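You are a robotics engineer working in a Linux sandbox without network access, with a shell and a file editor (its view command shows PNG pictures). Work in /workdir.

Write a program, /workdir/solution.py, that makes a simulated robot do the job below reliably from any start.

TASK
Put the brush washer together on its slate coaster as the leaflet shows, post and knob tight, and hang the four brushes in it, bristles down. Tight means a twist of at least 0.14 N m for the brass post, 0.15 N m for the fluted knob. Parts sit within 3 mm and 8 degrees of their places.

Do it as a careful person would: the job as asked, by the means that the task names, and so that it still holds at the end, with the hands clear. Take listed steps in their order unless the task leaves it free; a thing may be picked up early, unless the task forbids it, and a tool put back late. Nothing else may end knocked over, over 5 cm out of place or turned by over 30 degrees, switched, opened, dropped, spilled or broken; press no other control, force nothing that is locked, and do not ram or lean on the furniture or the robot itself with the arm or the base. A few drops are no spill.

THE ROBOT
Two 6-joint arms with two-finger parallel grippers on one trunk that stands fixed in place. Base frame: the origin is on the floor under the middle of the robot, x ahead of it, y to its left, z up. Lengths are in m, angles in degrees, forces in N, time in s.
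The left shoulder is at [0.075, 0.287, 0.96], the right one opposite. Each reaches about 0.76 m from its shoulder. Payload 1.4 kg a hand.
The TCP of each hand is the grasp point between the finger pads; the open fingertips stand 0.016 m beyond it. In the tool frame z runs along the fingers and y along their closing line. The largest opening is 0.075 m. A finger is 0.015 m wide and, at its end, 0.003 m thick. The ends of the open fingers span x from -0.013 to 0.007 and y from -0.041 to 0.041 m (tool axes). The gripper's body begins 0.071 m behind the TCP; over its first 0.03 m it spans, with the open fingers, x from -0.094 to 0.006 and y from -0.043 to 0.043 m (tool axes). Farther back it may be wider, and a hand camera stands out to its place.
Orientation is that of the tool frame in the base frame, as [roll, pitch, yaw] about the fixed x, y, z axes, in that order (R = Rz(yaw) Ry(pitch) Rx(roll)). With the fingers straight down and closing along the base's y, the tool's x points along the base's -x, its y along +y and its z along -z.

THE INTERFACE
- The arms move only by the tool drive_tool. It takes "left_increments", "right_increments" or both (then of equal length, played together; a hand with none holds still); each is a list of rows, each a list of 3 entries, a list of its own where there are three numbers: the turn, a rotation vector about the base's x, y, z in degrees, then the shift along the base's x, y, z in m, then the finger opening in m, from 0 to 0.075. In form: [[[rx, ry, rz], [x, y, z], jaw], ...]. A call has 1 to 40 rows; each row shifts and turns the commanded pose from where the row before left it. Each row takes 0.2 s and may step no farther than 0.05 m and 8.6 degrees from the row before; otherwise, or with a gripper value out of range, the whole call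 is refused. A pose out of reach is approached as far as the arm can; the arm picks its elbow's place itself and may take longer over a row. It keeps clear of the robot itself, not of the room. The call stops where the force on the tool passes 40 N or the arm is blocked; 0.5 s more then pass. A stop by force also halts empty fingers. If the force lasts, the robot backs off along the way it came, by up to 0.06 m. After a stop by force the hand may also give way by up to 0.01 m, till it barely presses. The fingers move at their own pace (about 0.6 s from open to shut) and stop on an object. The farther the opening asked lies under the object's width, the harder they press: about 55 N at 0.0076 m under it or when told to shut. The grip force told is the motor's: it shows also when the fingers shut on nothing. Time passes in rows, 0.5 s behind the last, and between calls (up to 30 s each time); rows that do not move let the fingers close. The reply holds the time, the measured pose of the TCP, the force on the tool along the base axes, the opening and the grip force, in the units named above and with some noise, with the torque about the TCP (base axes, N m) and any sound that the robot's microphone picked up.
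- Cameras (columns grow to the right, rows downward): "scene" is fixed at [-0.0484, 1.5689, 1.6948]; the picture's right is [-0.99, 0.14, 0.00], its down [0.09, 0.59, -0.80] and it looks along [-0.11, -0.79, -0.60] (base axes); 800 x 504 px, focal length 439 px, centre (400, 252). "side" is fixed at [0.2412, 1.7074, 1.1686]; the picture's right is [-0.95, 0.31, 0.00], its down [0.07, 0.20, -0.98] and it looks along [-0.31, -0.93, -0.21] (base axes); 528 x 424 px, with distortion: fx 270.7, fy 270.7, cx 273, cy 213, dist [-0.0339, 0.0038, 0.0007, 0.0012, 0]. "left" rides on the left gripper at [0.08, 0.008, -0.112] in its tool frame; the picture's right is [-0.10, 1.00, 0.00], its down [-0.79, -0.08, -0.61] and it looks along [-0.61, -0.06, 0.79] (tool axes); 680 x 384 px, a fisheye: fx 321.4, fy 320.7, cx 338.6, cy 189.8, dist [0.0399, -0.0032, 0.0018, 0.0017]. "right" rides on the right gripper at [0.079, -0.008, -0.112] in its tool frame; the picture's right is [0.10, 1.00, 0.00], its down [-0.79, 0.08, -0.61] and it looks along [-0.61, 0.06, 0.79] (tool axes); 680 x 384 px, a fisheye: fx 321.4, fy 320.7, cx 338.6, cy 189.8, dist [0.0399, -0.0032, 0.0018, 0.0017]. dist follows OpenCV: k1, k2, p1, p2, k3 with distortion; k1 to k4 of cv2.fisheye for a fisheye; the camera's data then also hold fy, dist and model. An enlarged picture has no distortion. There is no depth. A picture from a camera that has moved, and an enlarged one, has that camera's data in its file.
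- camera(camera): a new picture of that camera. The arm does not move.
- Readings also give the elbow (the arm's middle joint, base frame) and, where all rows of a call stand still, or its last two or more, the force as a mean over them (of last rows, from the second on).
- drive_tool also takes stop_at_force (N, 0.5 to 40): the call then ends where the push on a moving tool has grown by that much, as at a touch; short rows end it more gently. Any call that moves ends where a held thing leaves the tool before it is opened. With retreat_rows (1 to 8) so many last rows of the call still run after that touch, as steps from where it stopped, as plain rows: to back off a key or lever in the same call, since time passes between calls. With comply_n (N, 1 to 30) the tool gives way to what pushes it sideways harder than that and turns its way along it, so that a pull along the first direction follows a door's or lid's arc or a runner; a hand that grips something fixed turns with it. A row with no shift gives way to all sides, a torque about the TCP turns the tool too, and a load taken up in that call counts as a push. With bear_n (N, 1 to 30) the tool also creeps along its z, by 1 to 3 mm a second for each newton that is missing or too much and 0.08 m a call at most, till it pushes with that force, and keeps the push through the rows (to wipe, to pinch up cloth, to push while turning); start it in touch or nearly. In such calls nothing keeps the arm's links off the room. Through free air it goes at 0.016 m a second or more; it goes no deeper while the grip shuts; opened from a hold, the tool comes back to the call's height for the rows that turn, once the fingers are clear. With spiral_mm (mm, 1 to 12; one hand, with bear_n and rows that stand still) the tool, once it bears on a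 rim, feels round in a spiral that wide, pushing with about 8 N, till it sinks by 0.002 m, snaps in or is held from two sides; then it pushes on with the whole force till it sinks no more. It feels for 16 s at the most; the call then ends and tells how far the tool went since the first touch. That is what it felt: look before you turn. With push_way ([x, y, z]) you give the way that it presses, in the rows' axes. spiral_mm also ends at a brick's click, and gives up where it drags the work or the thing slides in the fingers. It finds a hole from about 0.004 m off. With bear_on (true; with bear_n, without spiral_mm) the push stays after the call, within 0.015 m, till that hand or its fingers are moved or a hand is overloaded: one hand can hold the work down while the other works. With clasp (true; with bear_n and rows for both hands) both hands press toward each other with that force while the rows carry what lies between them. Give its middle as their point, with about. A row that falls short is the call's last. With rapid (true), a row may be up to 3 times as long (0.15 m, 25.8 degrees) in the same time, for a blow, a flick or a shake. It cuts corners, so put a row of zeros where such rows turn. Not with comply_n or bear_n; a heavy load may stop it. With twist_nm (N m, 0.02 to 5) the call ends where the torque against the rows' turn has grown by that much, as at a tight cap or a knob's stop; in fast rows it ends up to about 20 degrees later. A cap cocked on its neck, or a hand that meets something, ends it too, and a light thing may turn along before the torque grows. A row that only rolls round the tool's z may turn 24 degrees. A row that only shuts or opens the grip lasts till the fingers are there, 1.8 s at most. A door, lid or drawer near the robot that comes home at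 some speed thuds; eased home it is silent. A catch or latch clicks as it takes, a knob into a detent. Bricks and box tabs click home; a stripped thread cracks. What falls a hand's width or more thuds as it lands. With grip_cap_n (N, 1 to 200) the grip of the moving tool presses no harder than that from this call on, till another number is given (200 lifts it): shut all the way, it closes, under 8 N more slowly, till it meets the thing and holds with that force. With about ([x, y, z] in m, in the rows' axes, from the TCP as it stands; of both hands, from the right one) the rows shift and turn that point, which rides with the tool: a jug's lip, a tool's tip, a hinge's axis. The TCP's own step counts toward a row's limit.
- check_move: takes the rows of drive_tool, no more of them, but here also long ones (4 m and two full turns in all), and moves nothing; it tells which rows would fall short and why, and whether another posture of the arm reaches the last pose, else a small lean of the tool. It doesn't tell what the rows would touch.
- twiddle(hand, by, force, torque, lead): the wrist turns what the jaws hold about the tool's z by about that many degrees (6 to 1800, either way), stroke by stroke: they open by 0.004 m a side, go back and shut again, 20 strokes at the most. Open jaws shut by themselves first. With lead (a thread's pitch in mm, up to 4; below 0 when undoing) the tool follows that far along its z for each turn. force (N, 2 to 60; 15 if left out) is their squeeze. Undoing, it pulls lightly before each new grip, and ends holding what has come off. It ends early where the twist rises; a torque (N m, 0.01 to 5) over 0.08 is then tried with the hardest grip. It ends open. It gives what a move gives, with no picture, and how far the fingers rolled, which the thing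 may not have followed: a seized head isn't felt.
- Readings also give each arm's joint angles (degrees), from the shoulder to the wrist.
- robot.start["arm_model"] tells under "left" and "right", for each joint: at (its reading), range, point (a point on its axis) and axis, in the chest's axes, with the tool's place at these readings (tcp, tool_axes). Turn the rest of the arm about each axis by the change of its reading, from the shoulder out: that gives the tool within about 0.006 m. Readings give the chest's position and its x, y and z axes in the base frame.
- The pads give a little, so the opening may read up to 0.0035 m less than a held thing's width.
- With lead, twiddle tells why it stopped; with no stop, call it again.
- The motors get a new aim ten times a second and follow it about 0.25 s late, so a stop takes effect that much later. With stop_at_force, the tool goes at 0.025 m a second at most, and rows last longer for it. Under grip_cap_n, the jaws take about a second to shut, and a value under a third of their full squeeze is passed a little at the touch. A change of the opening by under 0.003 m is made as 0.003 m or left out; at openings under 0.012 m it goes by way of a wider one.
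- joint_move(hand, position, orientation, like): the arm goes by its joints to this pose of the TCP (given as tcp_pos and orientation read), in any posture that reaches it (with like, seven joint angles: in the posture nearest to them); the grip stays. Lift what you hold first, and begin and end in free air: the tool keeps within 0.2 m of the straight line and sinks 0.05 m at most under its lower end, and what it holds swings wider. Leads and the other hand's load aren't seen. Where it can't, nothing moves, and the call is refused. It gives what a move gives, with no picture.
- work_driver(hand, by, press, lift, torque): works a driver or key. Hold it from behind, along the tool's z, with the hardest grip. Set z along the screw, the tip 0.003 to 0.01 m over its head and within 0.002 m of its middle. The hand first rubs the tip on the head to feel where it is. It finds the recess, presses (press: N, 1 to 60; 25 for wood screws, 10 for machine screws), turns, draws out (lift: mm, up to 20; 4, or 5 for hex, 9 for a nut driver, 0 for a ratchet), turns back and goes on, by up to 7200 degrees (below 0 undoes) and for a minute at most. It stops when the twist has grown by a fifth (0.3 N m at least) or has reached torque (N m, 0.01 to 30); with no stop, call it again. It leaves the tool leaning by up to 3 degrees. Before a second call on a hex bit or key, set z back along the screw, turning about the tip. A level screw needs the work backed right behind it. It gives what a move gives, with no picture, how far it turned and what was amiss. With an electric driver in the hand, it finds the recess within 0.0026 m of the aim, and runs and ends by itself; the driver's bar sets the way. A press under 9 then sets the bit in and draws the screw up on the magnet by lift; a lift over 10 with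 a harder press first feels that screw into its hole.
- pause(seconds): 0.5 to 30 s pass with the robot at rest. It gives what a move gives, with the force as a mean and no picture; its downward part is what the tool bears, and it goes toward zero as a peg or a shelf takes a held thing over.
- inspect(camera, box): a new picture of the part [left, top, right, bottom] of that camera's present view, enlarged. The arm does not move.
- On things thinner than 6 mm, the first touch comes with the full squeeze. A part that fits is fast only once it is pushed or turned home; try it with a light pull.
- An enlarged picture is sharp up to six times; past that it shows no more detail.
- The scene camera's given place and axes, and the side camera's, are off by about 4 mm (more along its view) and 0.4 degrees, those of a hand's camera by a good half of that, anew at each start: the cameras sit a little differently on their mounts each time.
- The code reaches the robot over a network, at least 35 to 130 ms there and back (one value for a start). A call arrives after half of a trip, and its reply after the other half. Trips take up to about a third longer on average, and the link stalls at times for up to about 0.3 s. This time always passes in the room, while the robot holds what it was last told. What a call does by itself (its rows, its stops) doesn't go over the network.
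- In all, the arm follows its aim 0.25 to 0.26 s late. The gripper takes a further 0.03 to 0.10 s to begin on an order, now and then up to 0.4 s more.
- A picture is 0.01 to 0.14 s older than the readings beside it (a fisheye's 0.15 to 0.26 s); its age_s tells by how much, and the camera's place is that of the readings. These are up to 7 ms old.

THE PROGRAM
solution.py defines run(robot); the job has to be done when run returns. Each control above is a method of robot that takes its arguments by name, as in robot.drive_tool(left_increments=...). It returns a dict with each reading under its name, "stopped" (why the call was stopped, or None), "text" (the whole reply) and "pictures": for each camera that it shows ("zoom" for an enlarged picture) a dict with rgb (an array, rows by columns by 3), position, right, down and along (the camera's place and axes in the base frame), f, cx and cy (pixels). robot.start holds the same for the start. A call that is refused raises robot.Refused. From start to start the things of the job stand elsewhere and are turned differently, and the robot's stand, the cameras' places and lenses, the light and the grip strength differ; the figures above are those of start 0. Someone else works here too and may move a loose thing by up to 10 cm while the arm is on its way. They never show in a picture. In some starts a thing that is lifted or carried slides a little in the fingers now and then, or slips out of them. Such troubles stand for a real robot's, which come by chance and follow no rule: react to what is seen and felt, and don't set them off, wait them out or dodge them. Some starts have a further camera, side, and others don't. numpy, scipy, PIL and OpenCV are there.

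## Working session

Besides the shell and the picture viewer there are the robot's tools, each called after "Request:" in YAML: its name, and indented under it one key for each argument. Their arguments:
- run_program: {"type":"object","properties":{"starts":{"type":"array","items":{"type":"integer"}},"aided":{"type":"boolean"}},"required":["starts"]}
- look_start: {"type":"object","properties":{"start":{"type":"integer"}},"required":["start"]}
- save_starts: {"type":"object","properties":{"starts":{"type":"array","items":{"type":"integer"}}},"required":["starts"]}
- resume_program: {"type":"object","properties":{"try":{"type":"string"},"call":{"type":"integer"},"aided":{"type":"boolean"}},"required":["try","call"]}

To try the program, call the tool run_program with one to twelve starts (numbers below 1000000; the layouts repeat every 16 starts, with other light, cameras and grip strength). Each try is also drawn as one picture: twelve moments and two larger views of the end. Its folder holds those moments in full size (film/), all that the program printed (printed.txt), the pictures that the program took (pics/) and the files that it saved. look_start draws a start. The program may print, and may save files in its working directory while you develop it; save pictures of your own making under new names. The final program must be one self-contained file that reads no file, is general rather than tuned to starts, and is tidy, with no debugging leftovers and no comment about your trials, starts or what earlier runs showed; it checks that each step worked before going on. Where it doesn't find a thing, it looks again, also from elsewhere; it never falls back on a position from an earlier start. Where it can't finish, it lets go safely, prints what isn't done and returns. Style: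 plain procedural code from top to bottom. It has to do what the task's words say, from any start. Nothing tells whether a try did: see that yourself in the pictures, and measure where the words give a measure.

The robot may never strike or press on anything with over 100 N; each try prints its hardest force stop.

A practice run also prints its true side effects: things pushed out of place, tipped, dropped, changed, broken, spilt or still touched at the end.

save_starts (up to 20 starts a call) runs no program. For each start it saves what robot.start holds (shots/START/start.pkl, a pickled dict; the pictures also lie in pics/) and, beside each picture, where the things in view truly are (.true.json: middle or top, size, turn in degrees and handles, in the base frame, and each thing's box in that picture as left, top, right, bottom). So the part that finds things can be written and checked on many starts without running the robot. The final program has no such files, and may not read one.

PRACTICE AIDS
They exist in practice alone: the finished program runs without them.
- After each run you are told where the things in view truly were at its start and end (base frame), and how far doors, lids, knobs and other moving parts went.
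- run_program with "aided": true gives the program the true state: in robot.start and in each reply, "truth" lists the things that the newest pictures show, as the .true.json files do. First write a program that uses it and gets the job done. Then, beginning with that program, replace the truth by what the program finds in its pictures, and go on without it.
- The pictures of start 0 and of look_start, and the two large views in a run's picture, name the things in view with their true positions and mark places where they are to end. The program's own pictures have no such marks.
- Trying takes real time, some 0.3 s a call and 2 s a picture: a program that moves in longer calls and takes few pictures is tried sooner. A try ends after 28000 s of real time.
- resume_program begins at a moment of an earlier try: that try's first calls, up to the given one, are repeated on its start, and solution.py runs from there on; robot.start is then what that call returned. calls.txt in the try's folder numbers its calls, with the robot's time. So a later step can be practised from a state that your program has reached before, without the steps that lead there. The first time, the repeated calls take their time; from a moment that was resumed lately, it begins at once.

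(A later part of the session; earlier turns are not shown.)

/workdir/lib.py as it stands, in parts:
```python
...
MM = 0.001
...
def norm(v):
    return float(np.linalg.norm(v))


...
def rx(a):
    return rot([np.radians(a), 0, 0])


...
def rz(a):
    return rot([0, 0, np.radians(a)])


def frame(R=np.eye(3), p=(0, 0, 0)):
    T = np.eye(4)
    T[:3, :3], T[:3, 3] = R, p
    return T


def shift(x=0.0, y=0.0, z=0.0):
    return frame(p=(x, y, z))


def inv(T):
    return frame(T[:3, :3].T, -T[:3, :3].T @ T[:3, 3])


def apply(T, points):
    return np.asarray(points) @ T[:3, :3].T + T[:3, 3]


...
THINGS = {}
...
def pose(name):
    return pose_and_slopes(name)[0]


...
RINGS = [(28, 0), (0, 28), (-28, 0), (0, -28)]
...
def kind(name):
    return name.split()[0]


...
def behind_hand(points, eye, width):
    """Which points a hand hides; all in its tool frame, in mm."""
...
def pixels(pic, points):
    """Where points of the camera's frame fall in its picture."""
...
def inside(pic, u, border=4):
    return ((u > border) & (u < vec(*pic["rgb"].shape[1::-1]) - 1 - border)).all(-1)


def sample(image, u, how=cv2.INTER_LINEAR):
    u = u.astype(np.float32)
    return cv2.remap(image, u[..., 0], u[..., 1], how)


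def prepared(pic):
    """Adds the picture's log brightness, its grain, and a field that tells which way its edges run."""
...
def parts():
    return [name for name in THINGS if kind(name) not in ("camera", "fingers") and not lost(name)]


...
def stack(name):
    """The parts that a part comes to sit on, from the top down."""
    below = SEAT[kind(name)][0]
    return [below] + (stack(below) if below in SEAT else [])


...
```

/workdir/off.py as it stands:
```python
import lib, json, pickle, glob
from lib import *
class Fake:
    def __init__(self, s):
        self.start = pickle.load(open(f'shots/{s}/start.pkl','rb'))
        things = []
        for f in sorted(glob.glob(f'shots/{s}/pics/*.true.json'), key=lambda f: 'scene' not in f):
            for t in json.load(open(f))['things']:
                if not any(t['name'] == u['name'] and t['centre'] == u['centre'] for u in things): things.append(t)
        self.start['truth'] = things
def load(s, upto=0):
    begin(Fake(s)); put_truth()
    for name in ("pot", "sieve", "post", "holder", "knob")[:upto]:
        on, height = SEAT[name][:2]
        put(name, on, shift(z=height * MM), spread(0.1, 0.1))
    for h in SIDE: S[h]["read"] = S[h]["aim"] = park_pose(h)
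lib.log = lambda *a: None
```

Request:
run_program:
  starts: [8,9,10,11,12,13,14,15]
  aided: true

```text
start 8: the program ran to its end; ended at 39 s after 24 calls; force stops 0; side effects: none; picture: runs/023_start8/film.png
truly, at the start (base frame, m): slate coaster middle [0.429, 0.033, 0.751], turned 65.0 degrees; steel rinsing pot middle [0.245, 0.229, 0.768], turned 127.0 degrees; sieve plate middle [0.381, 0.319, 0.76], turned -100.0 degrees; brush holder middle [0.346, 0.621, 0.751], turned -39.0 degrees; wash brush middle [0.449, -0.11, 0.76], turned -107.0 degrees; wash brush middle [0.436, -0.152, 0.76], turned -107.0 degrees; wash brush middle [0.423, -0.194, 0.76], turned -107.0 degrees; wash brush middle [0.41, -0.236, 0.76], turned -107.0 degrees; brass post middle [0.414, 0.442, 0.788], turned -57.0 degrees; fluted knob middle [0.213, 0.088, 0.749], turned -9.0 degrees; post block middle [0.414, 0.442, 0.752], turned -57.0 degrees; brush rest middle [0.429, -0.173, 0.751], turned -17.0 degrees; leaflet middle [0.628, 0.416, 0.873], turned -78.0 degrees
truly, at the end (base frame, m): slate coaster middle [0.429, 0.033, 0.751], turned 65.0 degrees; steel rinsing pot middle [0.245, 0.229, 0.768], turned 127.0 degrees; sieve plate middle [0.381, 0.319, 0.76], turned -100.0 degrees; brush holder middle [0.346, 0.621, 0.751], turned -39.0 degrees; wash brush middle [0.449, -0.11, 0.76], turned -107.0 degrees; wash brush middle [0.436, -0.152, 0.76], turned -107.0 degrees; wash brush middle [0.423, -0.194, 0.76], turned -107.0 degrees; wash brush middle [0.41, -0.236, 0.76], turned -107.0 degrees; brass post middle [0.414, 0.442, 0.788], turned -57.0 degrees; fluted knob middle [0.213, 0.088, 0.749], turned -9.0 degrees; post block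 middle [0.414, 0.442, 0.752], turned -57.0 degrees; leaflet middle [0.628, 0.416, 0.873], turned -78.0 degrees; brush rest middle [0.429, -0.173, 0.751], turned -17.0 degrees

start 9: the program ran to its end; ended at 39 s after 24 calls; force stops 0; side effects: none; picture: runs/023_start9/film.png
truly, at the start (base frame, m): slate coaster middle [0.446, 0.059, 0.751], turned 129.0 degrees; steel rinsing pot middle [0.361, 0.238, 0.768], turned 49.0 degrees; sieve plate middle [0.612, 0.12, 0.76], turned 94.0 degrees; brush holder middle [0.455, 0.469, 0.751], turned -110.0 degrees; wash brush middle [0.418, -0.212, 0.76], turned -65.0 degrees; wash brush middle [0.436, -0.252, 0.76], turned -65.0 degrees; wash brush middle [0.455, -0.292, 0.76], turned -65.0 degrees; wash brush middle [0.473, -0.332, 0.76], turned -65.0 degrees; brass post middle [0.484, 0.354, 0.788], turned -105.0 degrees; fluted knob middle [0.638, -0.052, 0.749], turned -134.0 degrees; post block middle [0.484, 0.354, 0.752], turned -105.0 degrees; brush rest middle [0.446, -0.272, 0.751], turned 25.0 degrees
truly, at the end (base frame, m): slate coaster middle [0.446, 0.059, 0.751], turned 129.0 degrees; steel rinsing pot middle [0.361, 0.238, 0.768], turned 49.0 degrees; sieve plate middle [0.612, 0.12, 0.76], turned 94.0 degrees; brush holder middle [0.455, 0.469, 0.751], turned -110.0 degrees; wash brush middle [0.418, -0.212, 0.76], turned -65.0 degrees; wash brush middle [0.436, -0.252, 0.76], turned -65.0 degrees; wash brush middle [0.455, -0.292, 0.76], turned -65.0 degrees; wash brush middle [0.473, -0.332, 0.76], turned -65.0 degrees; brass post middle [0.484, 0.354, 0.788], turned -105.0 degrees; fluted knob middle [0.638, -0.052, 0.749], turned -134.0 degrees; post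 block middle [0.484, 0.354, 0.752], turned -105.0 degrees; brush rest middle [0.446, -0.272, 0.751], turned 25.0 degrees; leaflet middle [0.824, 0.251, 0.873], turned -97.0 degrees

start 10: the program ran to its end; ended at 42 s after 24 calls; force stops 0; side effects: none; picture: runs/023_start10/film.png
truly, at the start (base frame, m): slate coaster middle [0.486, 0.087, 0.751], turned 127.0 degrees; steel rinsing pot middle [0.352, 0.265, 0.768], turned -125.0 degrees; sieve plate middle [0.498, 0.274, 0.76], turned -74.0 degrees; brush holder middle [0.41, 0.515, 0.751], turned 174.0 degrees; wash brush middle [0.504, -0.098, 0.76], turned -104.0 degrees; wash brush middle [0.493, -0.141, 0.76], turned -104.0 degrees; wash brush middle [0.482, -0.183, 0.76], turned -104.0 degrees; wash brush middle [0.471, -0.226, 0.76], turned -104.0 degrees; brass post middle [0.407, 0.41, 0.788], turned -73.0 degrees; fluted knob middle [0.315, 0.061, 0.749], turned -145.0 degrees; post block middle [0.407, 0.41, 0.752], turned -73.0 degrees; brush rest middle [0.487, -0.162, 0.751], turned -14.0 degrees
truly, at the end (base frame, m): slate coaster middle [0.486, 0.087, 0.751], turned 127.0 degrees; steel rinsing pot middle [0.352, 0.265, 0.768], turned -125.0 degrees; sieve plate middle [0.498, 0.274, 0.76], turned -74.0 degrees; brush holder middle [0.41, 0.515, 0.751], turned 174.0 degrees; wash brush middle [0.504, -0.098, 0.76], turned -104.0 degrees; wash brush middle [0.493, -0.141, 0.76], turned -104.0 degrees; wash brush middle [0.482, -0.183, 0.76], turned -104.0 degrees; wash brush middle [0.471, -0.226, 0.76], turned -104.0 degrees; brass post middle [0.407, 0.41, 0.788], turned -73.0 degrees; fluted knob middle [0.315, 0.061, 0.749], turned -145.0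 degrees; post block middle [0.407, 0.41, 0.752], turned -73.0 degrees; brush rest middle [0.487, -0.162, 0.751], turned -14.0 degrees; leaflet middle [0.743, 0.351, 0.873], turned -78.0 degrees

start 11: the program ran to its end; ended at 40 s after 24 calls; force stops 0; side effects: none; picture: runs/023_start11/film.png
truly, at the start (base frame, m): slate coaster middle [0.392, -0.021, 0.751], turned -168.0 degrees; steel rinsing pot middle [0.224, 0.271, 0.768], turned 71.0 degrees; sieve plate middle [0.399, 0.2, 0.76], turned -89.0 degrees; brush holder middle [0.416, 0.463, 0.751], turned 37.0 degrees; wash brush middle [0.422, -0.223, 0.76], turned -105.0 degrees; wash brush middle [0.411, -0.266, 0.76], turned -105.0 degrees; wash brush middle [0.399, -0.308, 0.76], turned -105.0 degrees; wash brush middle [0.388, -0.351, 0.76], turned -105.0 degrees; brass post middle [0.513, 0.256, 0.788], turned -115.0 degrees; fluted knob middle [0.312, 0.115, 0.749], turned 156.0 degrees; brush rest middle [0.405, -0.287, 0.751], turned -15.0 degrees; post block middle [0.513, 0.256, 0.752], turned -115.0 degrees; leaflet middle [0.682, 0.293, 0.873], turned -87.0 degrees
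truly, at the end (base frame, m): slate coaster middle [0.392, -0.021, 0.751], turned -168.0 degrees; steel rinsing pot middle [0.224, 0.271, 0.768], turned 71.0 degrees; sieve plate middle [0.399, 0.2, 0.76], turned -89.0 degrees; brush holder middle [0.416, 0.463, 0.751], turned 37.0 degrees; wash brush middle [0.422, -0.223, 0.76], turned -105.0 degrees; wash brush middle [0.411, -0.266, 0.76], turned -105.0 degrees; wash brush middle [0.399, -0.308, 0.76], turned -105.0 degrees; wash brush middle [0.388, -0.351, 0.76], turned -105.0 degrees; brass post middle [0.513, 0.256, 0.788], turned -115.0 degrees; fluted knob middle [0.312, 0.115, 0.749], turned 156.0 degrees; brush rest middle [0.405, -0.287, 0.751], turned -15.0 degrees; post block middle [0.513, 0.256, 0.752], turned -115.0 degrees; leaflet middle [0.682, 0.293, 0.873], turned -87.0 degrees

start 12: the program ran to its end; ended at 38 s after 24 calls; force stops 0; side effects: none; picture: runs/023_start12/film.png
truly, at the start (base frame, m): slate coaster middle [0.455, -0.025, 0.751], turned 94.0 degrees; steel rinsing pot middle [0.358, 0.245, 0.768], turned -5.0 degrees; sieve plate middle [0.5, 0.206, 0.76], turned -160.0 degrees; brush holder middle [0.572, 0.521, 0.751], turned -167.0 degrees; wash brush middle [0.451, -0.188, 0.76], turned -83.0 degrees; wash brush middle [0.456, -0.232, 0.76], turned -83.0 degrees; wash brush middle [0.461, -0.275, 0.76], turned -83.0 degrees; wash brush middle [0.467, -0.319, 0.76], turned -83.0 degrees; brass post middle [0.42, 0.421, 0.788], turned -115.0 degrees; fluted knob middle [0.558, 0.062, 0.749], turned -175.0 degrees; brush rest middle [0.459, -0.253, 0.751], turned 7.0 degrees; post block middle [0.42, 0.421, 0.752], turned -115.0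 degrees
truly, at the end (base frame, m): slate coaster middle [0.455, -0.025, 0.751], turned 94.0 degrees; steel rinsing pot middle [0.358, 0.245, 0.768], turned -5.0 degrees; sieve plate middle [0.5, 0.206, 0.76], turned -160.0 degrees; brush holder middle [0.572, 0.521, 0.751], turned -167.0 degrees; wash brush middle [0.451, -0.188, 0.76], turned -83.0 degrees; wash brush middle [0.456, -0.232, 0.76], turned -83.0 degrees; wash brush middle [0.461, -0.275, 0.76], turned -83.0 degrees; wash brush middle [0.467, -0.319, 0.76], turned -83.0 degrees; brass post middle [0.42, 0.421, 0.788], turned -115.0 degrees; fluted knob middle [0.558, 0.062, 0.749], turned -175.0 degrees; post block middle [0.42, 0.421, 0.752], turned -115.0 degrees; brush rest middle [0.459, -0.253, 0.751], turned 7.0 degrees; leaflet middle [0.735, 0.236, 0.873], turned -82.0 degrees

start 13: the program ran to its end; ended at 39 s after 24 calls; force stops 0; side effects: none; picture: runs/023_start13/film.png
truly, at the start (base frame, m): slate coaster middle [0.529, -0.11, 0.751], turned -69.0 degrees; steel rinsing pot middle [0.494, 0.204, 0.768], turned -176.0 degrees; sieve plate middle [0.477, 0.071, 0.76], turned 175.0 degrees; brush holder middle [0.433, 0.336, 0.751], turned 164.0 degrees; wash brush middle [0.396, -0.26, 0.76], turned -97.0 degrees; wash brush middle [0.391, -0.304, 0.76], turned -97.0 degrees; wash brush middle [0.386, -0.347, 0.76], turned -97.0 degrees; wash brush middle [0.381, -0.391, 0.76], turned -97.0 degrees; brass post middle [0.59, 0.235, 0.788], turned -83.0 degrees; fluted knob middle [0.563, 0.078, 0.749], turned -44.0 degrees; brush rest middle [0.389, -0.325, 0.751], turned -7.0 degrees; post block middle [0.59, 0.235, 0.752], turned -83.0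 degrees
truly, at the end (base frame, m): slate coaster middle [0.529, -0.11, 0.751], turned -69.0 degrees; steel rinsing pot middle [0.494, 0.204, 0.768], turned -176.0 degrees; sieve plate middle [0.477, 0.071, 0.76], turned 175.0 degrees; brush holder middle [0.433, 0.336, 0.751], turned 164.0 degrees; wash brush middle [0.396, -0.26, 0.76], turned -97.0 degrees; wash brush middle [0.391, -0.304, 0.76], turned -97.0 degrees; wash brush middle [0.386, -0.347, 0.76], turned -97.0 degrees; wash brush middle [0.381, -0.391, 0.76], turned -97.0 degrees; brass post middle [0.59, 0.235, 0.788], turned -83.0 degrees; fluted knob middle [0.563, 0.078, 0.749], turned -44.0 degrees; brush rest middle [0.389, -0.325, 0.751], turned -7.0 degrees; post block middle [0.59, 0.235, 0.752], turned -83.0 degrees; leaflet middle [0.761, 0.206, 0.873], turned -83.0 degrees

start 14: the program ran to its end; ended at 40 s after 24 calls; force stops 0; side effects: none; picture: runs/023_start14/film.png
truly, at the start (base frame, m): slate coaster middle [0.475, 0.067, 0.751], turned 7.0 degrees; steel rinsing pot middle [0.331, 0.259, 0.768], turned 78.0 degrees; sieve plate middle [0.56, 0.258, 0.76], turned -155.0 degrees; brush holder middle [0.39, 0.461, 0.751], turned 112.0 degrees; wash brush middle [0.487, -0.151, 0.76], turned -69.0 degrees; wash brush middle [0.503, -0.192, 0.76], turned -69.0 degrees; wash brush middle [0.519, -0.233, 0.76], turned -69.0 degrees; wash brush middle [0.535, -0.274, 0.76], turned -69.0 degrees; brass post middle [0.416, 0.361, 0.788], turned -98.0 degrees; fluted knob middle [0.422, -0.068, 0.749], turned 49.0 degrees; post block middle [0.416, 0.361, 0.752], turned -98.0 degrees; brush rest middle [0.511, -0.213, 0.751], turned 21.0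 degrees; leaflet middle [0.753, 0.294, 0.873], turned -83.0 degrees
truly, at the end (base frame, m): slate coaster middle [0.475, 0.067, 0.751], turned 7.0 degrees; steel rinsing pot middle [0.331, 0.259, 0.768], turned 78.0 degrees; sieve plate middle [0.56, 0.258, 0.76], turned -155.0 degrees; brush holder middle [0.39, 0.461, 0.751], turned 112.0 degrees; wash brush middle [0.487, -0.151, 0.76], turned -69.0 degrees; wash brush middle [0.503, -0.192, 0.76], turned -69.0 degrees; wash brush middle [0.519, -0.233, 0.76], turned -69.0 degrees; wash brush middle [0.535, -0.274, 0.76], turned -69.0 degrees; brass post middle [0.416, 0.361, 0.788], turned -98.0 degrees; fluted knob middle [0.422, -0.068, 0.749], turned 49.0 degrees; post block middle [0.416, 0.361, 0.752], turned -98.0 degrees; brush rest middle [0.511, -0.213, 0.751], turned 21.0 degrees; leaflet middle [0.753, 0.294, 0.873], turned -83.0 degrees

start 15: the program ran to its end; ended at 43 s after 25 calls; force stops 0; side effects: none; picture: runs/023_start15/film.png
truly, at the start (base frame, m): slate coaster middle [0.425, 0.005, 0.751], turned -106.0 degrees; steel rinsing pot middle [0.228, 0.175, 0.768], turned -58.0 degrees; sieve plate middle [0.378, 0.208, 0.76], turned -12.0 degrees; brush holder middle [0.212, 0.33, 0.751], turned -174.0 degrees; wash brush middle [0.449, -0.187, 0.76], turned -114.0 degrees; wash brush middle [0.431, -0.227, 0.76], turned -114.0 degrees; wash brush middle [0.413, -0.268, 0.76], turned -114.0 degrees; wash brush middle [0.395, -0.308, 0.76], turned -114.0 degrees; brass post middle [0.331, 0.32, 0.788], turned -115.0 degrees; fluted knob middle [0.254, 0.021, 0.749], turned -88.0 degrees; brush rest middle [0.422, -0.248, 0.751], turned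 -24.0 degrees; post block middle [0.331, 0.32, 0.752], turned -115.0 degrees; leaflet middle [0.652, 0.227, 0.873], turned -85.0 degrees
truly, at the end (base frame, m): slate coaster middle [0.425, 0.005, 0.751], turned -106.0 degrees; steel rinsing pot middle [0.228, 0.175, 0.768], turned -58.0 degrees; sieve plate middle [0.378, 0.208, 0.76], turned -12.0 degrees; brush holder middle [0.212, 0.33, 0.751], turned -174.0 degrees; wash brush middle [0.449, -0.187, 0.76], turned -114.0 degrees; wash brush middle [0.431, -0.227, 0.76], turned -114.0 degrees; wash brush middle [0.413, -0.268, 0.76], turned -114.0 degrees; wash brush middle [0.395, -0.308, 0.76], turned -114.0 degrees; brass post middle [0.331, 0.32, 0.788], turned -115.0 degrees; fluted knob middle [0.254, 0.021, 0.749], turned -88.0 degrees; post block middle [0.331, 0.32, 0.752], turned -115.0 degrees; brush rest middle [0.422, -0.248, 0.751], turned -24.0 degrees; leaflet middle [0.652, 0.227, 0.873], turned -85.0 degrees
```

```bash
cd /workdir && cat > t.py <<'E'
from off import *
from scipy.optimize import minimize
def data(s): return pickle.load(open('runs/%s_start%d/survey.pkl'%('022' if s<8 else '023',s),'rb'))
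ims=[]
def rect(v,F,pad=30):
    a,b=np.meshgrid(np.arange(-210-pad,210+pad),np.arange(330+pad,-pad,-1))
    p=apply(inv(v['cam'])@F,np.stack([a,b,0*a],-1).reshape(-1,3)*MM).reshape(*a.shape,3)
    return sample(v['pic']['rgb'],pixels(v['pic'],p))
for s,vs in ((2,(2,8,0,10)),(15,(0,8,2,9))):
    d=data(s); t=[t for v in d['views'] for t in v['truth'] if 'leaf' in t['name']][0]
    for i in vs:
        F=frame(rz(t['yaw']),t['centre'][:2]+[0.74])@shift(y=-0.0945,z=0.002)@frame(rx(62))
        im=rect(d['views'][i],F)
        for x in (-210,-70,70,210): cv2.line(im,(x+240,0),(x+240,8),(0,255,0))
        for y in (0,100,200,297): cv2.line(im,(0,360-y),(25,360-y),(0,255,0)); cv2.line(im,(455,360-y),(480,360-y),(0,255,0))
        ims.append(im)
Image.fromarray(np.vstack([np.hstack(ims[:4]),np.hstack(ims[4:])])).save('m.png')
E
python3 t.py
```

```text
(no output)
```

View /workdir/m.png

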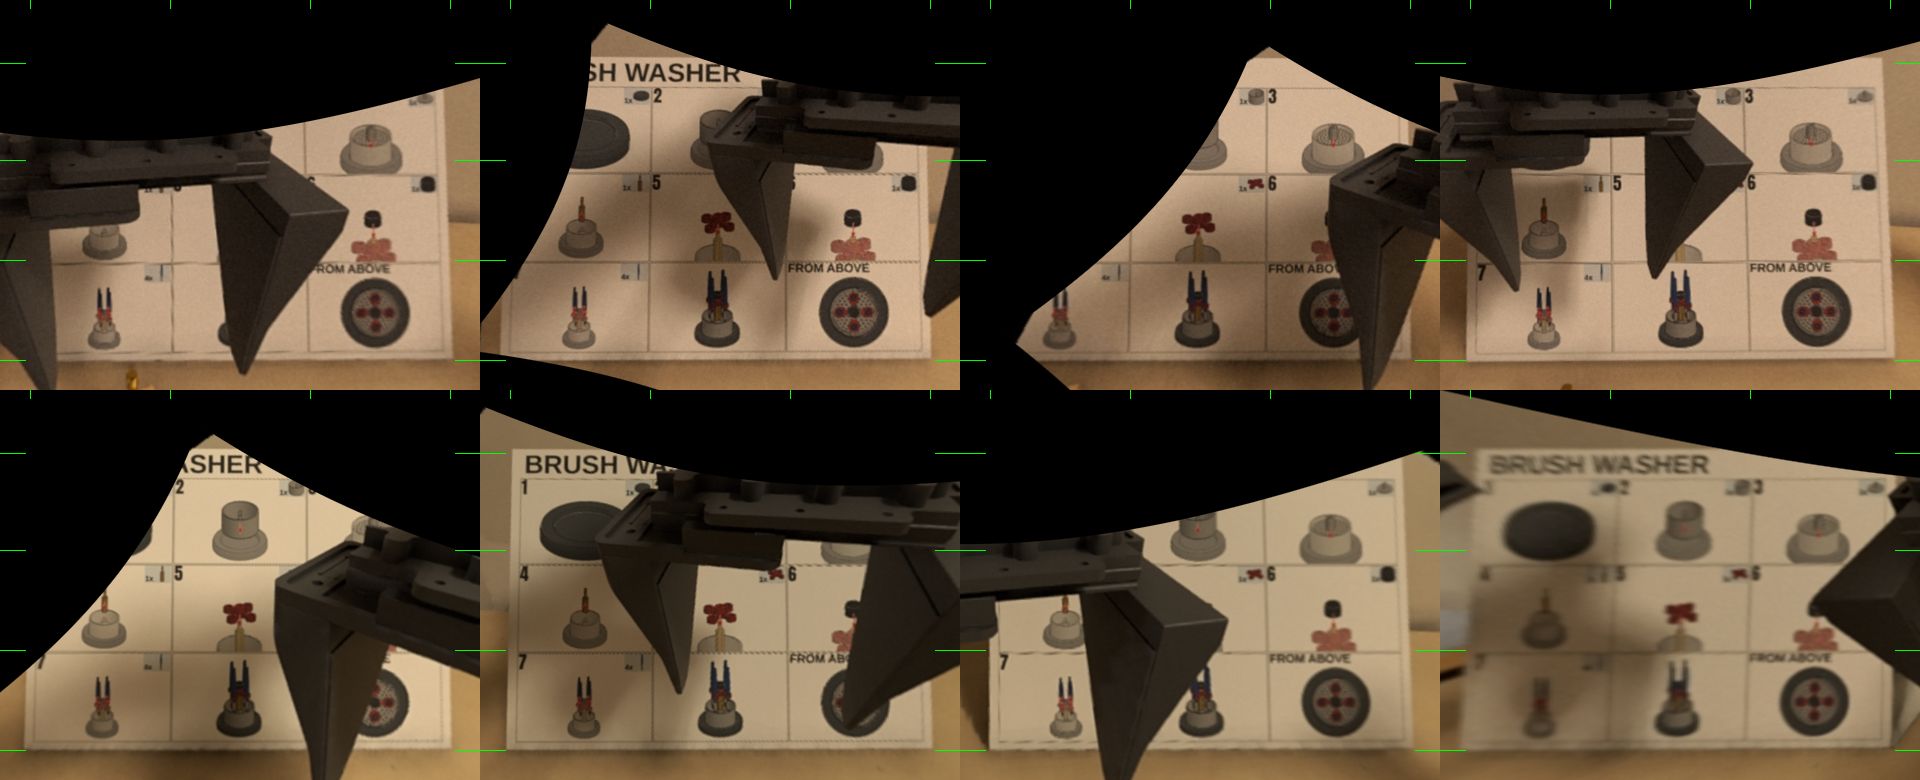

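```bash
cd /workdir && cat >> off.py <<'E'
def data(s): return pickle.load(open('runs/%s_start%d/survey.pkl'%('022' if s<8 else '023',s),'rb'))
E
cat > t.py <<'E'
from off import *
import collections
PTS={'coaster':[(30,0,16),(-30,0,16),(0,30,16),(0,-30,16)],'post':[(0,0,30),(0,0,40),(0,0,50)],'holder':[(x*.55,y*.55,5) for x,y in RINGS],'knob':[(0,0,9),(0,0,15)],'brush':[(0,0,z) for z in (85,100,115,130)]}
C=collections.defaultdict(list)
for s in range(16):
    load(s); d=data(s)
    for v in d['views']:
        pic=prepared(v['pic']); cam=v['cam']; T=cam@inv(THINGS['camera '+v['hand']]['at'])
        def vis(p): 
            loc=apply(inv(cam),p); u=pixels(pic,loc)
            return u[inside(pic,u,10)&(loc[:,2]>0)&(np.linalg.norm(loc,axis=1)<0.5)&~behind_hand(apply(inv(T),p)/MM,apply(inv(T),cam[:3,3])/MM,68)]
        g=vis(np.array([(x,y,0.74) for x in np.arange(0.22,0.5,0.02) for y in np.arange(-0.5,0.5,0.02)]))
        tab=np.median(sample(pic['log'],g[None])[0],0)
        C['table'].append([tab[0]-tab[1],tab[1]-tab[2],tab.mean(),0,0,0])
        for n in parts():
            if kind(n) in PTS:
                u=vis(apply(pose(n),np.array(PTS[kind(n)])*MM))
                if len(u)==len(PTS[kind(n)]):
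                    c=np.median(sample(pic['log'],u[None])[0],0); r=c-tab
                    C[kind(n)].append([c[0]-c[1],c[1]-c[2],c.mean(),r[0]-r[1],r[1]-r[2],r.mean()])
for n,v in C.items():
    print(n,len(v)); print(np.percentile(v,[1,10,50,90,99],axis=0).T)
E
python3 t.py
```

```text
table 192
[[0.09 0.21 0.24 0.27 0.3 ]
 [0.29 0.33 0.38 0.41 0.43]
 [4.59 4.72 4.88 5.07 5.17]
 [0.   0.   0.   0.   0.  ]
 [0.   0.   0.   0.   0.  ]
 [0.   0.   0.   0.   0.  ]]
holder 33
[[ 0.83  0.85  0.97  1.06  1.09]
 [ 0.16  0.21  0.26  0.31  0.33]
 [ 3.83  3.98  4.17  4.42  4.5 ]
 [ 0.6   0.62  0.73  0.82  0.86]
 [-0.22 -0.18 -0.13 -0.09 -0.04]
 [-1.15 -0.9  -0.71 -0.59 -0.42]]
post 53
[[ 0.42  0.43  0.47  0.5   0.5 ]
 [ 1.02  1.1   1.2   1.27  1.29]
 [ 3.99  4.08  4.29  4.47  4.51]
 [ 0.18  0.2   0.24  0.26  0.27]
 [ 0.63  0.71  0.8   0.88  0.93]
 [-0.94 -0.8  -0.63 -0.57 -0.48]]
coaster 70
[[-0.1   0.05  0.07  0.1   0.12]
 [ 0.03  0.09  0.12  0.15  0.17]
 [ 4.04  4.16  4.39  4.65  4.78]
 [-0.21 -0.2  -0.18 -0.15 -0.14]
 [-0.29 -0.28 -0.26 -0.22 -0.16]
 [-0.89 -0.73 -0.43 -0.24 -0.19]]
brush 250
[[-0.42 -0.31 -0.25 -0.14 -0.06]
 [-0.42 -0.37 -0.32 -0.23 -0.14]
 [ 4.06  4.26  4.46  4.62  4.75]
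 [-0.58 -0.56 -0.49 -0.37 -0.3 ]
 [-0.76 -0.74 -0.69 -0.6  -0.52]
 [-0.81 -0.68 -0.41 -0.24 -0.15]]
knob 75
[[-0.04  0.08  0.13  0.16  0.19]
 [ 0.06  0.12  0.16  0.19  0.21]
 [ 3.75  3.89  4.15  4.38  4.68]
 [-0.14 -0.14 -0.12 -0.08 -0.07]
 [-0.28 -0.25 -0.22 -0.18 -0.14]
 [-1.17 -0.92 -0.79 -0.54 -0.27]]
```

```bash
cd /workdir && ls && wc -l src/*.py dev/*.py && cat build.py && cat src/0*.py src/10_geometry.py
```

```text
build.py
calib1.py
calib2.py
dev
finger.py
kin_explore.py
lay.py
lg
lib.py
lib0.py
m.png
m2.png
m3.png
mont.py
off.py
pics
refine.py
runs
shape.py
shape2.py
shots
solution.py
src
start0
t.py
  208 src/10_geometry.py
  131 src/20_filter.py
  143 src/30_shapes.py
  238 src/40_vision.py
  100 src/45_clearance.py
  165 src/50_motion.py
   20 src/55_finding.py
  162 src/60_handling.py
  205 src/62_placing.py
  144 src/70_screwing.py
   85 src/90_dev.py
   37 dev/base0.py
   27 dev/kin0.py
   20 dev/models0.py
   83 dev/vis0.py
   39 dev/x1.py
   30 dev/x2.py
    9 dev/x3.py
   13 dev/x4.py
 1859 total
import sys,glob,re,base64,zlib
final=len(sys.argv)>1 and sys.argv[1]=='final'
out=''
files=sorted(glob.glob('src/[0-8]*.py'))
for f in files: out+=open(f).read()
if final:
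    out=''.join(l for l in out.splitlines(True) if not l.rstrip().endswith('# dev'))
else:
    out+=open('src/90_dev.py').read()
    open('lib.py','w').write(out)
    for f in sys.argv[1:]:
        if f.endswith('.pkl'): out+='\n\nBLOB = %r\n'%base64.b64encode(zlib.compress(open(f,'rb').read()))
        else: out+='\n\n'+open(f).read()
open('solution.py','w').write(out)
compile(out,'solution.py','exec')
"""Puts the brush washer together on its coaster and hangs the four brushes in it.

The hand cameras measure every part by fitting its outline.  One Kalman filter holds the poses of the
parts together with the errors of both arms and cameras, so each picture also calibrates the robot.
Lengths are in metres and angles in degrees, but for the part drawings, which are in millimetres.
"""
import itertools
import re

import cv2
import numpy as np
from scipy.spatial import ConvexHull

MM = 0.001
TABLE = 0.74
UP = np.array([0.0, 0.0, 1.0])
SIDE = {"left": 1, "right": -1}
OTHER = {"left": "right", "right": "left"}
S = {}


class Trouble(Exception):
    """A step could not be done."""


# ---------------------------------------------------------------- geometry

def vec(*values):
    return np.array(values, float)


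def norm(v):
    return float(np.linalg.norm(v))


def unit(v):
    return np.asarray(v) / (norm(v) + 1e-12)


def skew(v):
    return np.array([[0, -v[2], v[1]], [v[2], 0, -v[0]], [-v[1], v[0], 0]])


def rot(v):
    return cv2.Rodrigues(np.asarray(v, float))[0]


def rotvec(R):
    v = vec(R[2, 1] - R[1, 2], R[0, 2] - R[2, 0], R[1, 0] - R[0, 1]) / 2
    if np.trace(R) < 0:
        return cv2.Rodrigues(np.ascontiguousarray(R))[0].ravel()
    return unit(v) * np.arctan2(norm(v), (np.trace(R) - 1) / 2) if norm(v) > 1e-6 else v


def rx(a):
    return rot([np.radians(a), 0, 0])


def ry(a):
    return rot([0, np.radians(a), 0])


def rz(a):
    return rot([0, 0, np.radians(a)])


def frame(R=np.eye(3), p=(0, 0, 0)):
    T = np.eye(4)
    T[:3, :3], T[:3, 3] = R, p
    return T


def shift(x=0.0, y=0.0, z=0.0):
    return frame(p=(x, y, z))


def inv(T):
    return frame(T[:3, :3].T, -T[:3, :3].T @ T[:3, 3])


def apply(T, points):
    return np.asarray(points) @ T[:3, :3].T + T[:3, 3]


def expo(y):
    return frame(rot(y[:3]), y[3:])


def logo(T):
    return np.append(rotvec(T[:3, :3]), T[:3, 3])


def adjoint(T):
    A = np.zeros((6, 6))
    A[:3, :3] = A[3:, 3:] = T[:3, :3]
    A[3:, :3] = skew(T[:3, 3]) @ T[:3, :3]
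    return A


def turn_about(point, R):
    return frame(R, point - R @ point)


def swing(a, b):
    """The shortest turn that takes direction a to direction b."""
    axis = np.cross(a, b)
    return rot(unit(axis) * np.arctan2(norm(axis), np.dot(a, b)))


def angle(a, b):
    return float(np.degrees(np.arctan2(norm(np.cross(a, b)), np.dot(a, b))))


def heading(v):
    return float(np.degrees(np.arctan2(v[1], v[0])))


def wrap(a, period=360):
    return (a + period / 2) % period - period / 2


def between(A, B, t):
    R = rot(t * rotvec(B[:3, :3] @ A[:3, :3].T)) @ A[:3, :3]
    return frame(R, A[:3, 3] + t * (B[:3, 3] - A[:3, 3]))


def spread(degrees, millimetres):
    """Standard deviations of a pose, from one number or three for its turn and for its place."""
    return np.append(np.radians(degrees) * np.ones(3), np.asarray(millimetres) * MM * np.ones(3))


# ---------------------------------------------------------------- the arm

DOWN = np.diag([-1.0, 1.0, -1.0])
LOW = vec(-148, -88, 2, -88, 2, -118)
HIGH = vec(173, 118, 175, 88, 178, 118)
UPPER_ARM, FOREARM, WRIST_DROP, HAND = 0.264, vec(0.245, 0, 0.06), 0.074, vec(0.044, 0, 0.1663)
FOREARM_RISE = heading(FOREARM[[0, 2]])


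def arm_base(hand):
    return vec(0.06, 0.3 * SIDE[hand], 0.96)


def azimuth(hand, point):
    return heading(point - arm_base(hand))


def attitude(yaw, tilt):
    """Fingers down, then tipped forward by tilt and turned to point along yaw."""
    return rz(yaw) @ ry(-tilt) @ DOWN


def chain(hand, q):
    """A point and the axis of each joint, and the pose of the tool."""
    side = SIDE[hand]
    R1 = rz(-side * q[0])
    R2, R3, R4 = R1 @ ry(q[1]), R1 @ ry(q[1] + q[2] - 90), R1 @ ry(q[1] + q[2] + q[3] - 180)
    R5 = R4 @ rx(side * (q[4] - 90))
    R6 = R5 @ rz(side * q[5]) @ DOWN
    shoulder = arm_base(hand) + 0.02 * R1[:, 0]
    elbow = shoulder + UPPER_ARM * R2[:, 2]
    wrist = elbow + R3 @ FOREARM
    centre = wrist - WRIST_DROP * R4[:, 2]
    points = np.array([arm_base(hand), shoulder, elbow, wrist, centre, centre])
    axes = np.array([-side * UP, R1[:, 1], R1[:, 1], R1[:, 1], side * R4[:, 0], side * R5[:, 2]])
    return points, axes, frame(R6, centre + R6 @ HAND)


def joints(hand, T):
    """The joint angles for a pose of the tool; out of reach, those of the stretched arm."""
    side = SIDE[hand]
    centre = apply(T, -HAND) - arm_base(hand)
    back = rz(-heading(centre))
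    M = back @ T[:3, :3] @ DOWN
    pitch, lean, roll = np.degrees([np.arctan2(M[0, 2], M[2, 2]), np.arcsin(np.clip(-M[1, 2], -1, 1)),
                                    np.arctan2(M[1, 0], M[1, 1])])
    wrist = back @ centre + WRIST_DROP * ry(pitch)[:, 2] - vec(0.02, 0, 0)
    fore = norm(FOREARM)
    bend = np.arccos(np.clip((wrist @ wrist - UPPER_ARM ** 2 - fore ** 2) / (2 * UPPER_ARM * fore), -1, 1))
    q2 = np.degrees(np.arctan2(wrist[0], wrist[2])
                    - np.arctan2(fore * np.sin(bend), UPPER_ARM + fore * np.cos(bend)))
    q3 = np.degrees(bend) + FOREARM_RISE
    return vec(-side * heading(centre), q2, q3, pitch + 180 - q2 - q3, 90 + side * lean, side * roll)


def posture(hand, T):
    """The joint angles that the arm reads when its tool truly is at T."""
    return joints(hand, inv(S[hand]["mounting"]) @ T) + S[hand]["bias"]


def slack(hand, T):
    """How many degrees the arm keeps from its joint limits and from awkward postures at this pose."""
    q = posture(hand, T)
    return min((q - LOW).min(), (HIGH - q).min(), (q[2] - FOREARM_RISE - 20) * 0.6, 162 - q[2], 72 - abs(q[4] - 90),
               q[1] + 45)


def weight_torques(points, axes, T):
    """Roughly what each joint bears of the arm's weight, in N m."""
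    centres = np.array([(points[1] + points[2]) / 2, (points[2] + points[3]) / 2, points[3], points[4],
                        apply(T, vec(-0.039, 0, -0.086))])
    masses = vec(1.47, 0.98, 0.46, 0.35, 0.7)
    torques = np.zeros(6)
    for j in range(1, 6):
        lever = masses[j - 1:] @ (centres[j - 1:] - points[j])
        torques[j] = 9.81 * (lever[0] * axes[j][1] - lever[1] * axes[j][0])
    return torquescat: 'src/0*.py': No such file or directory
```

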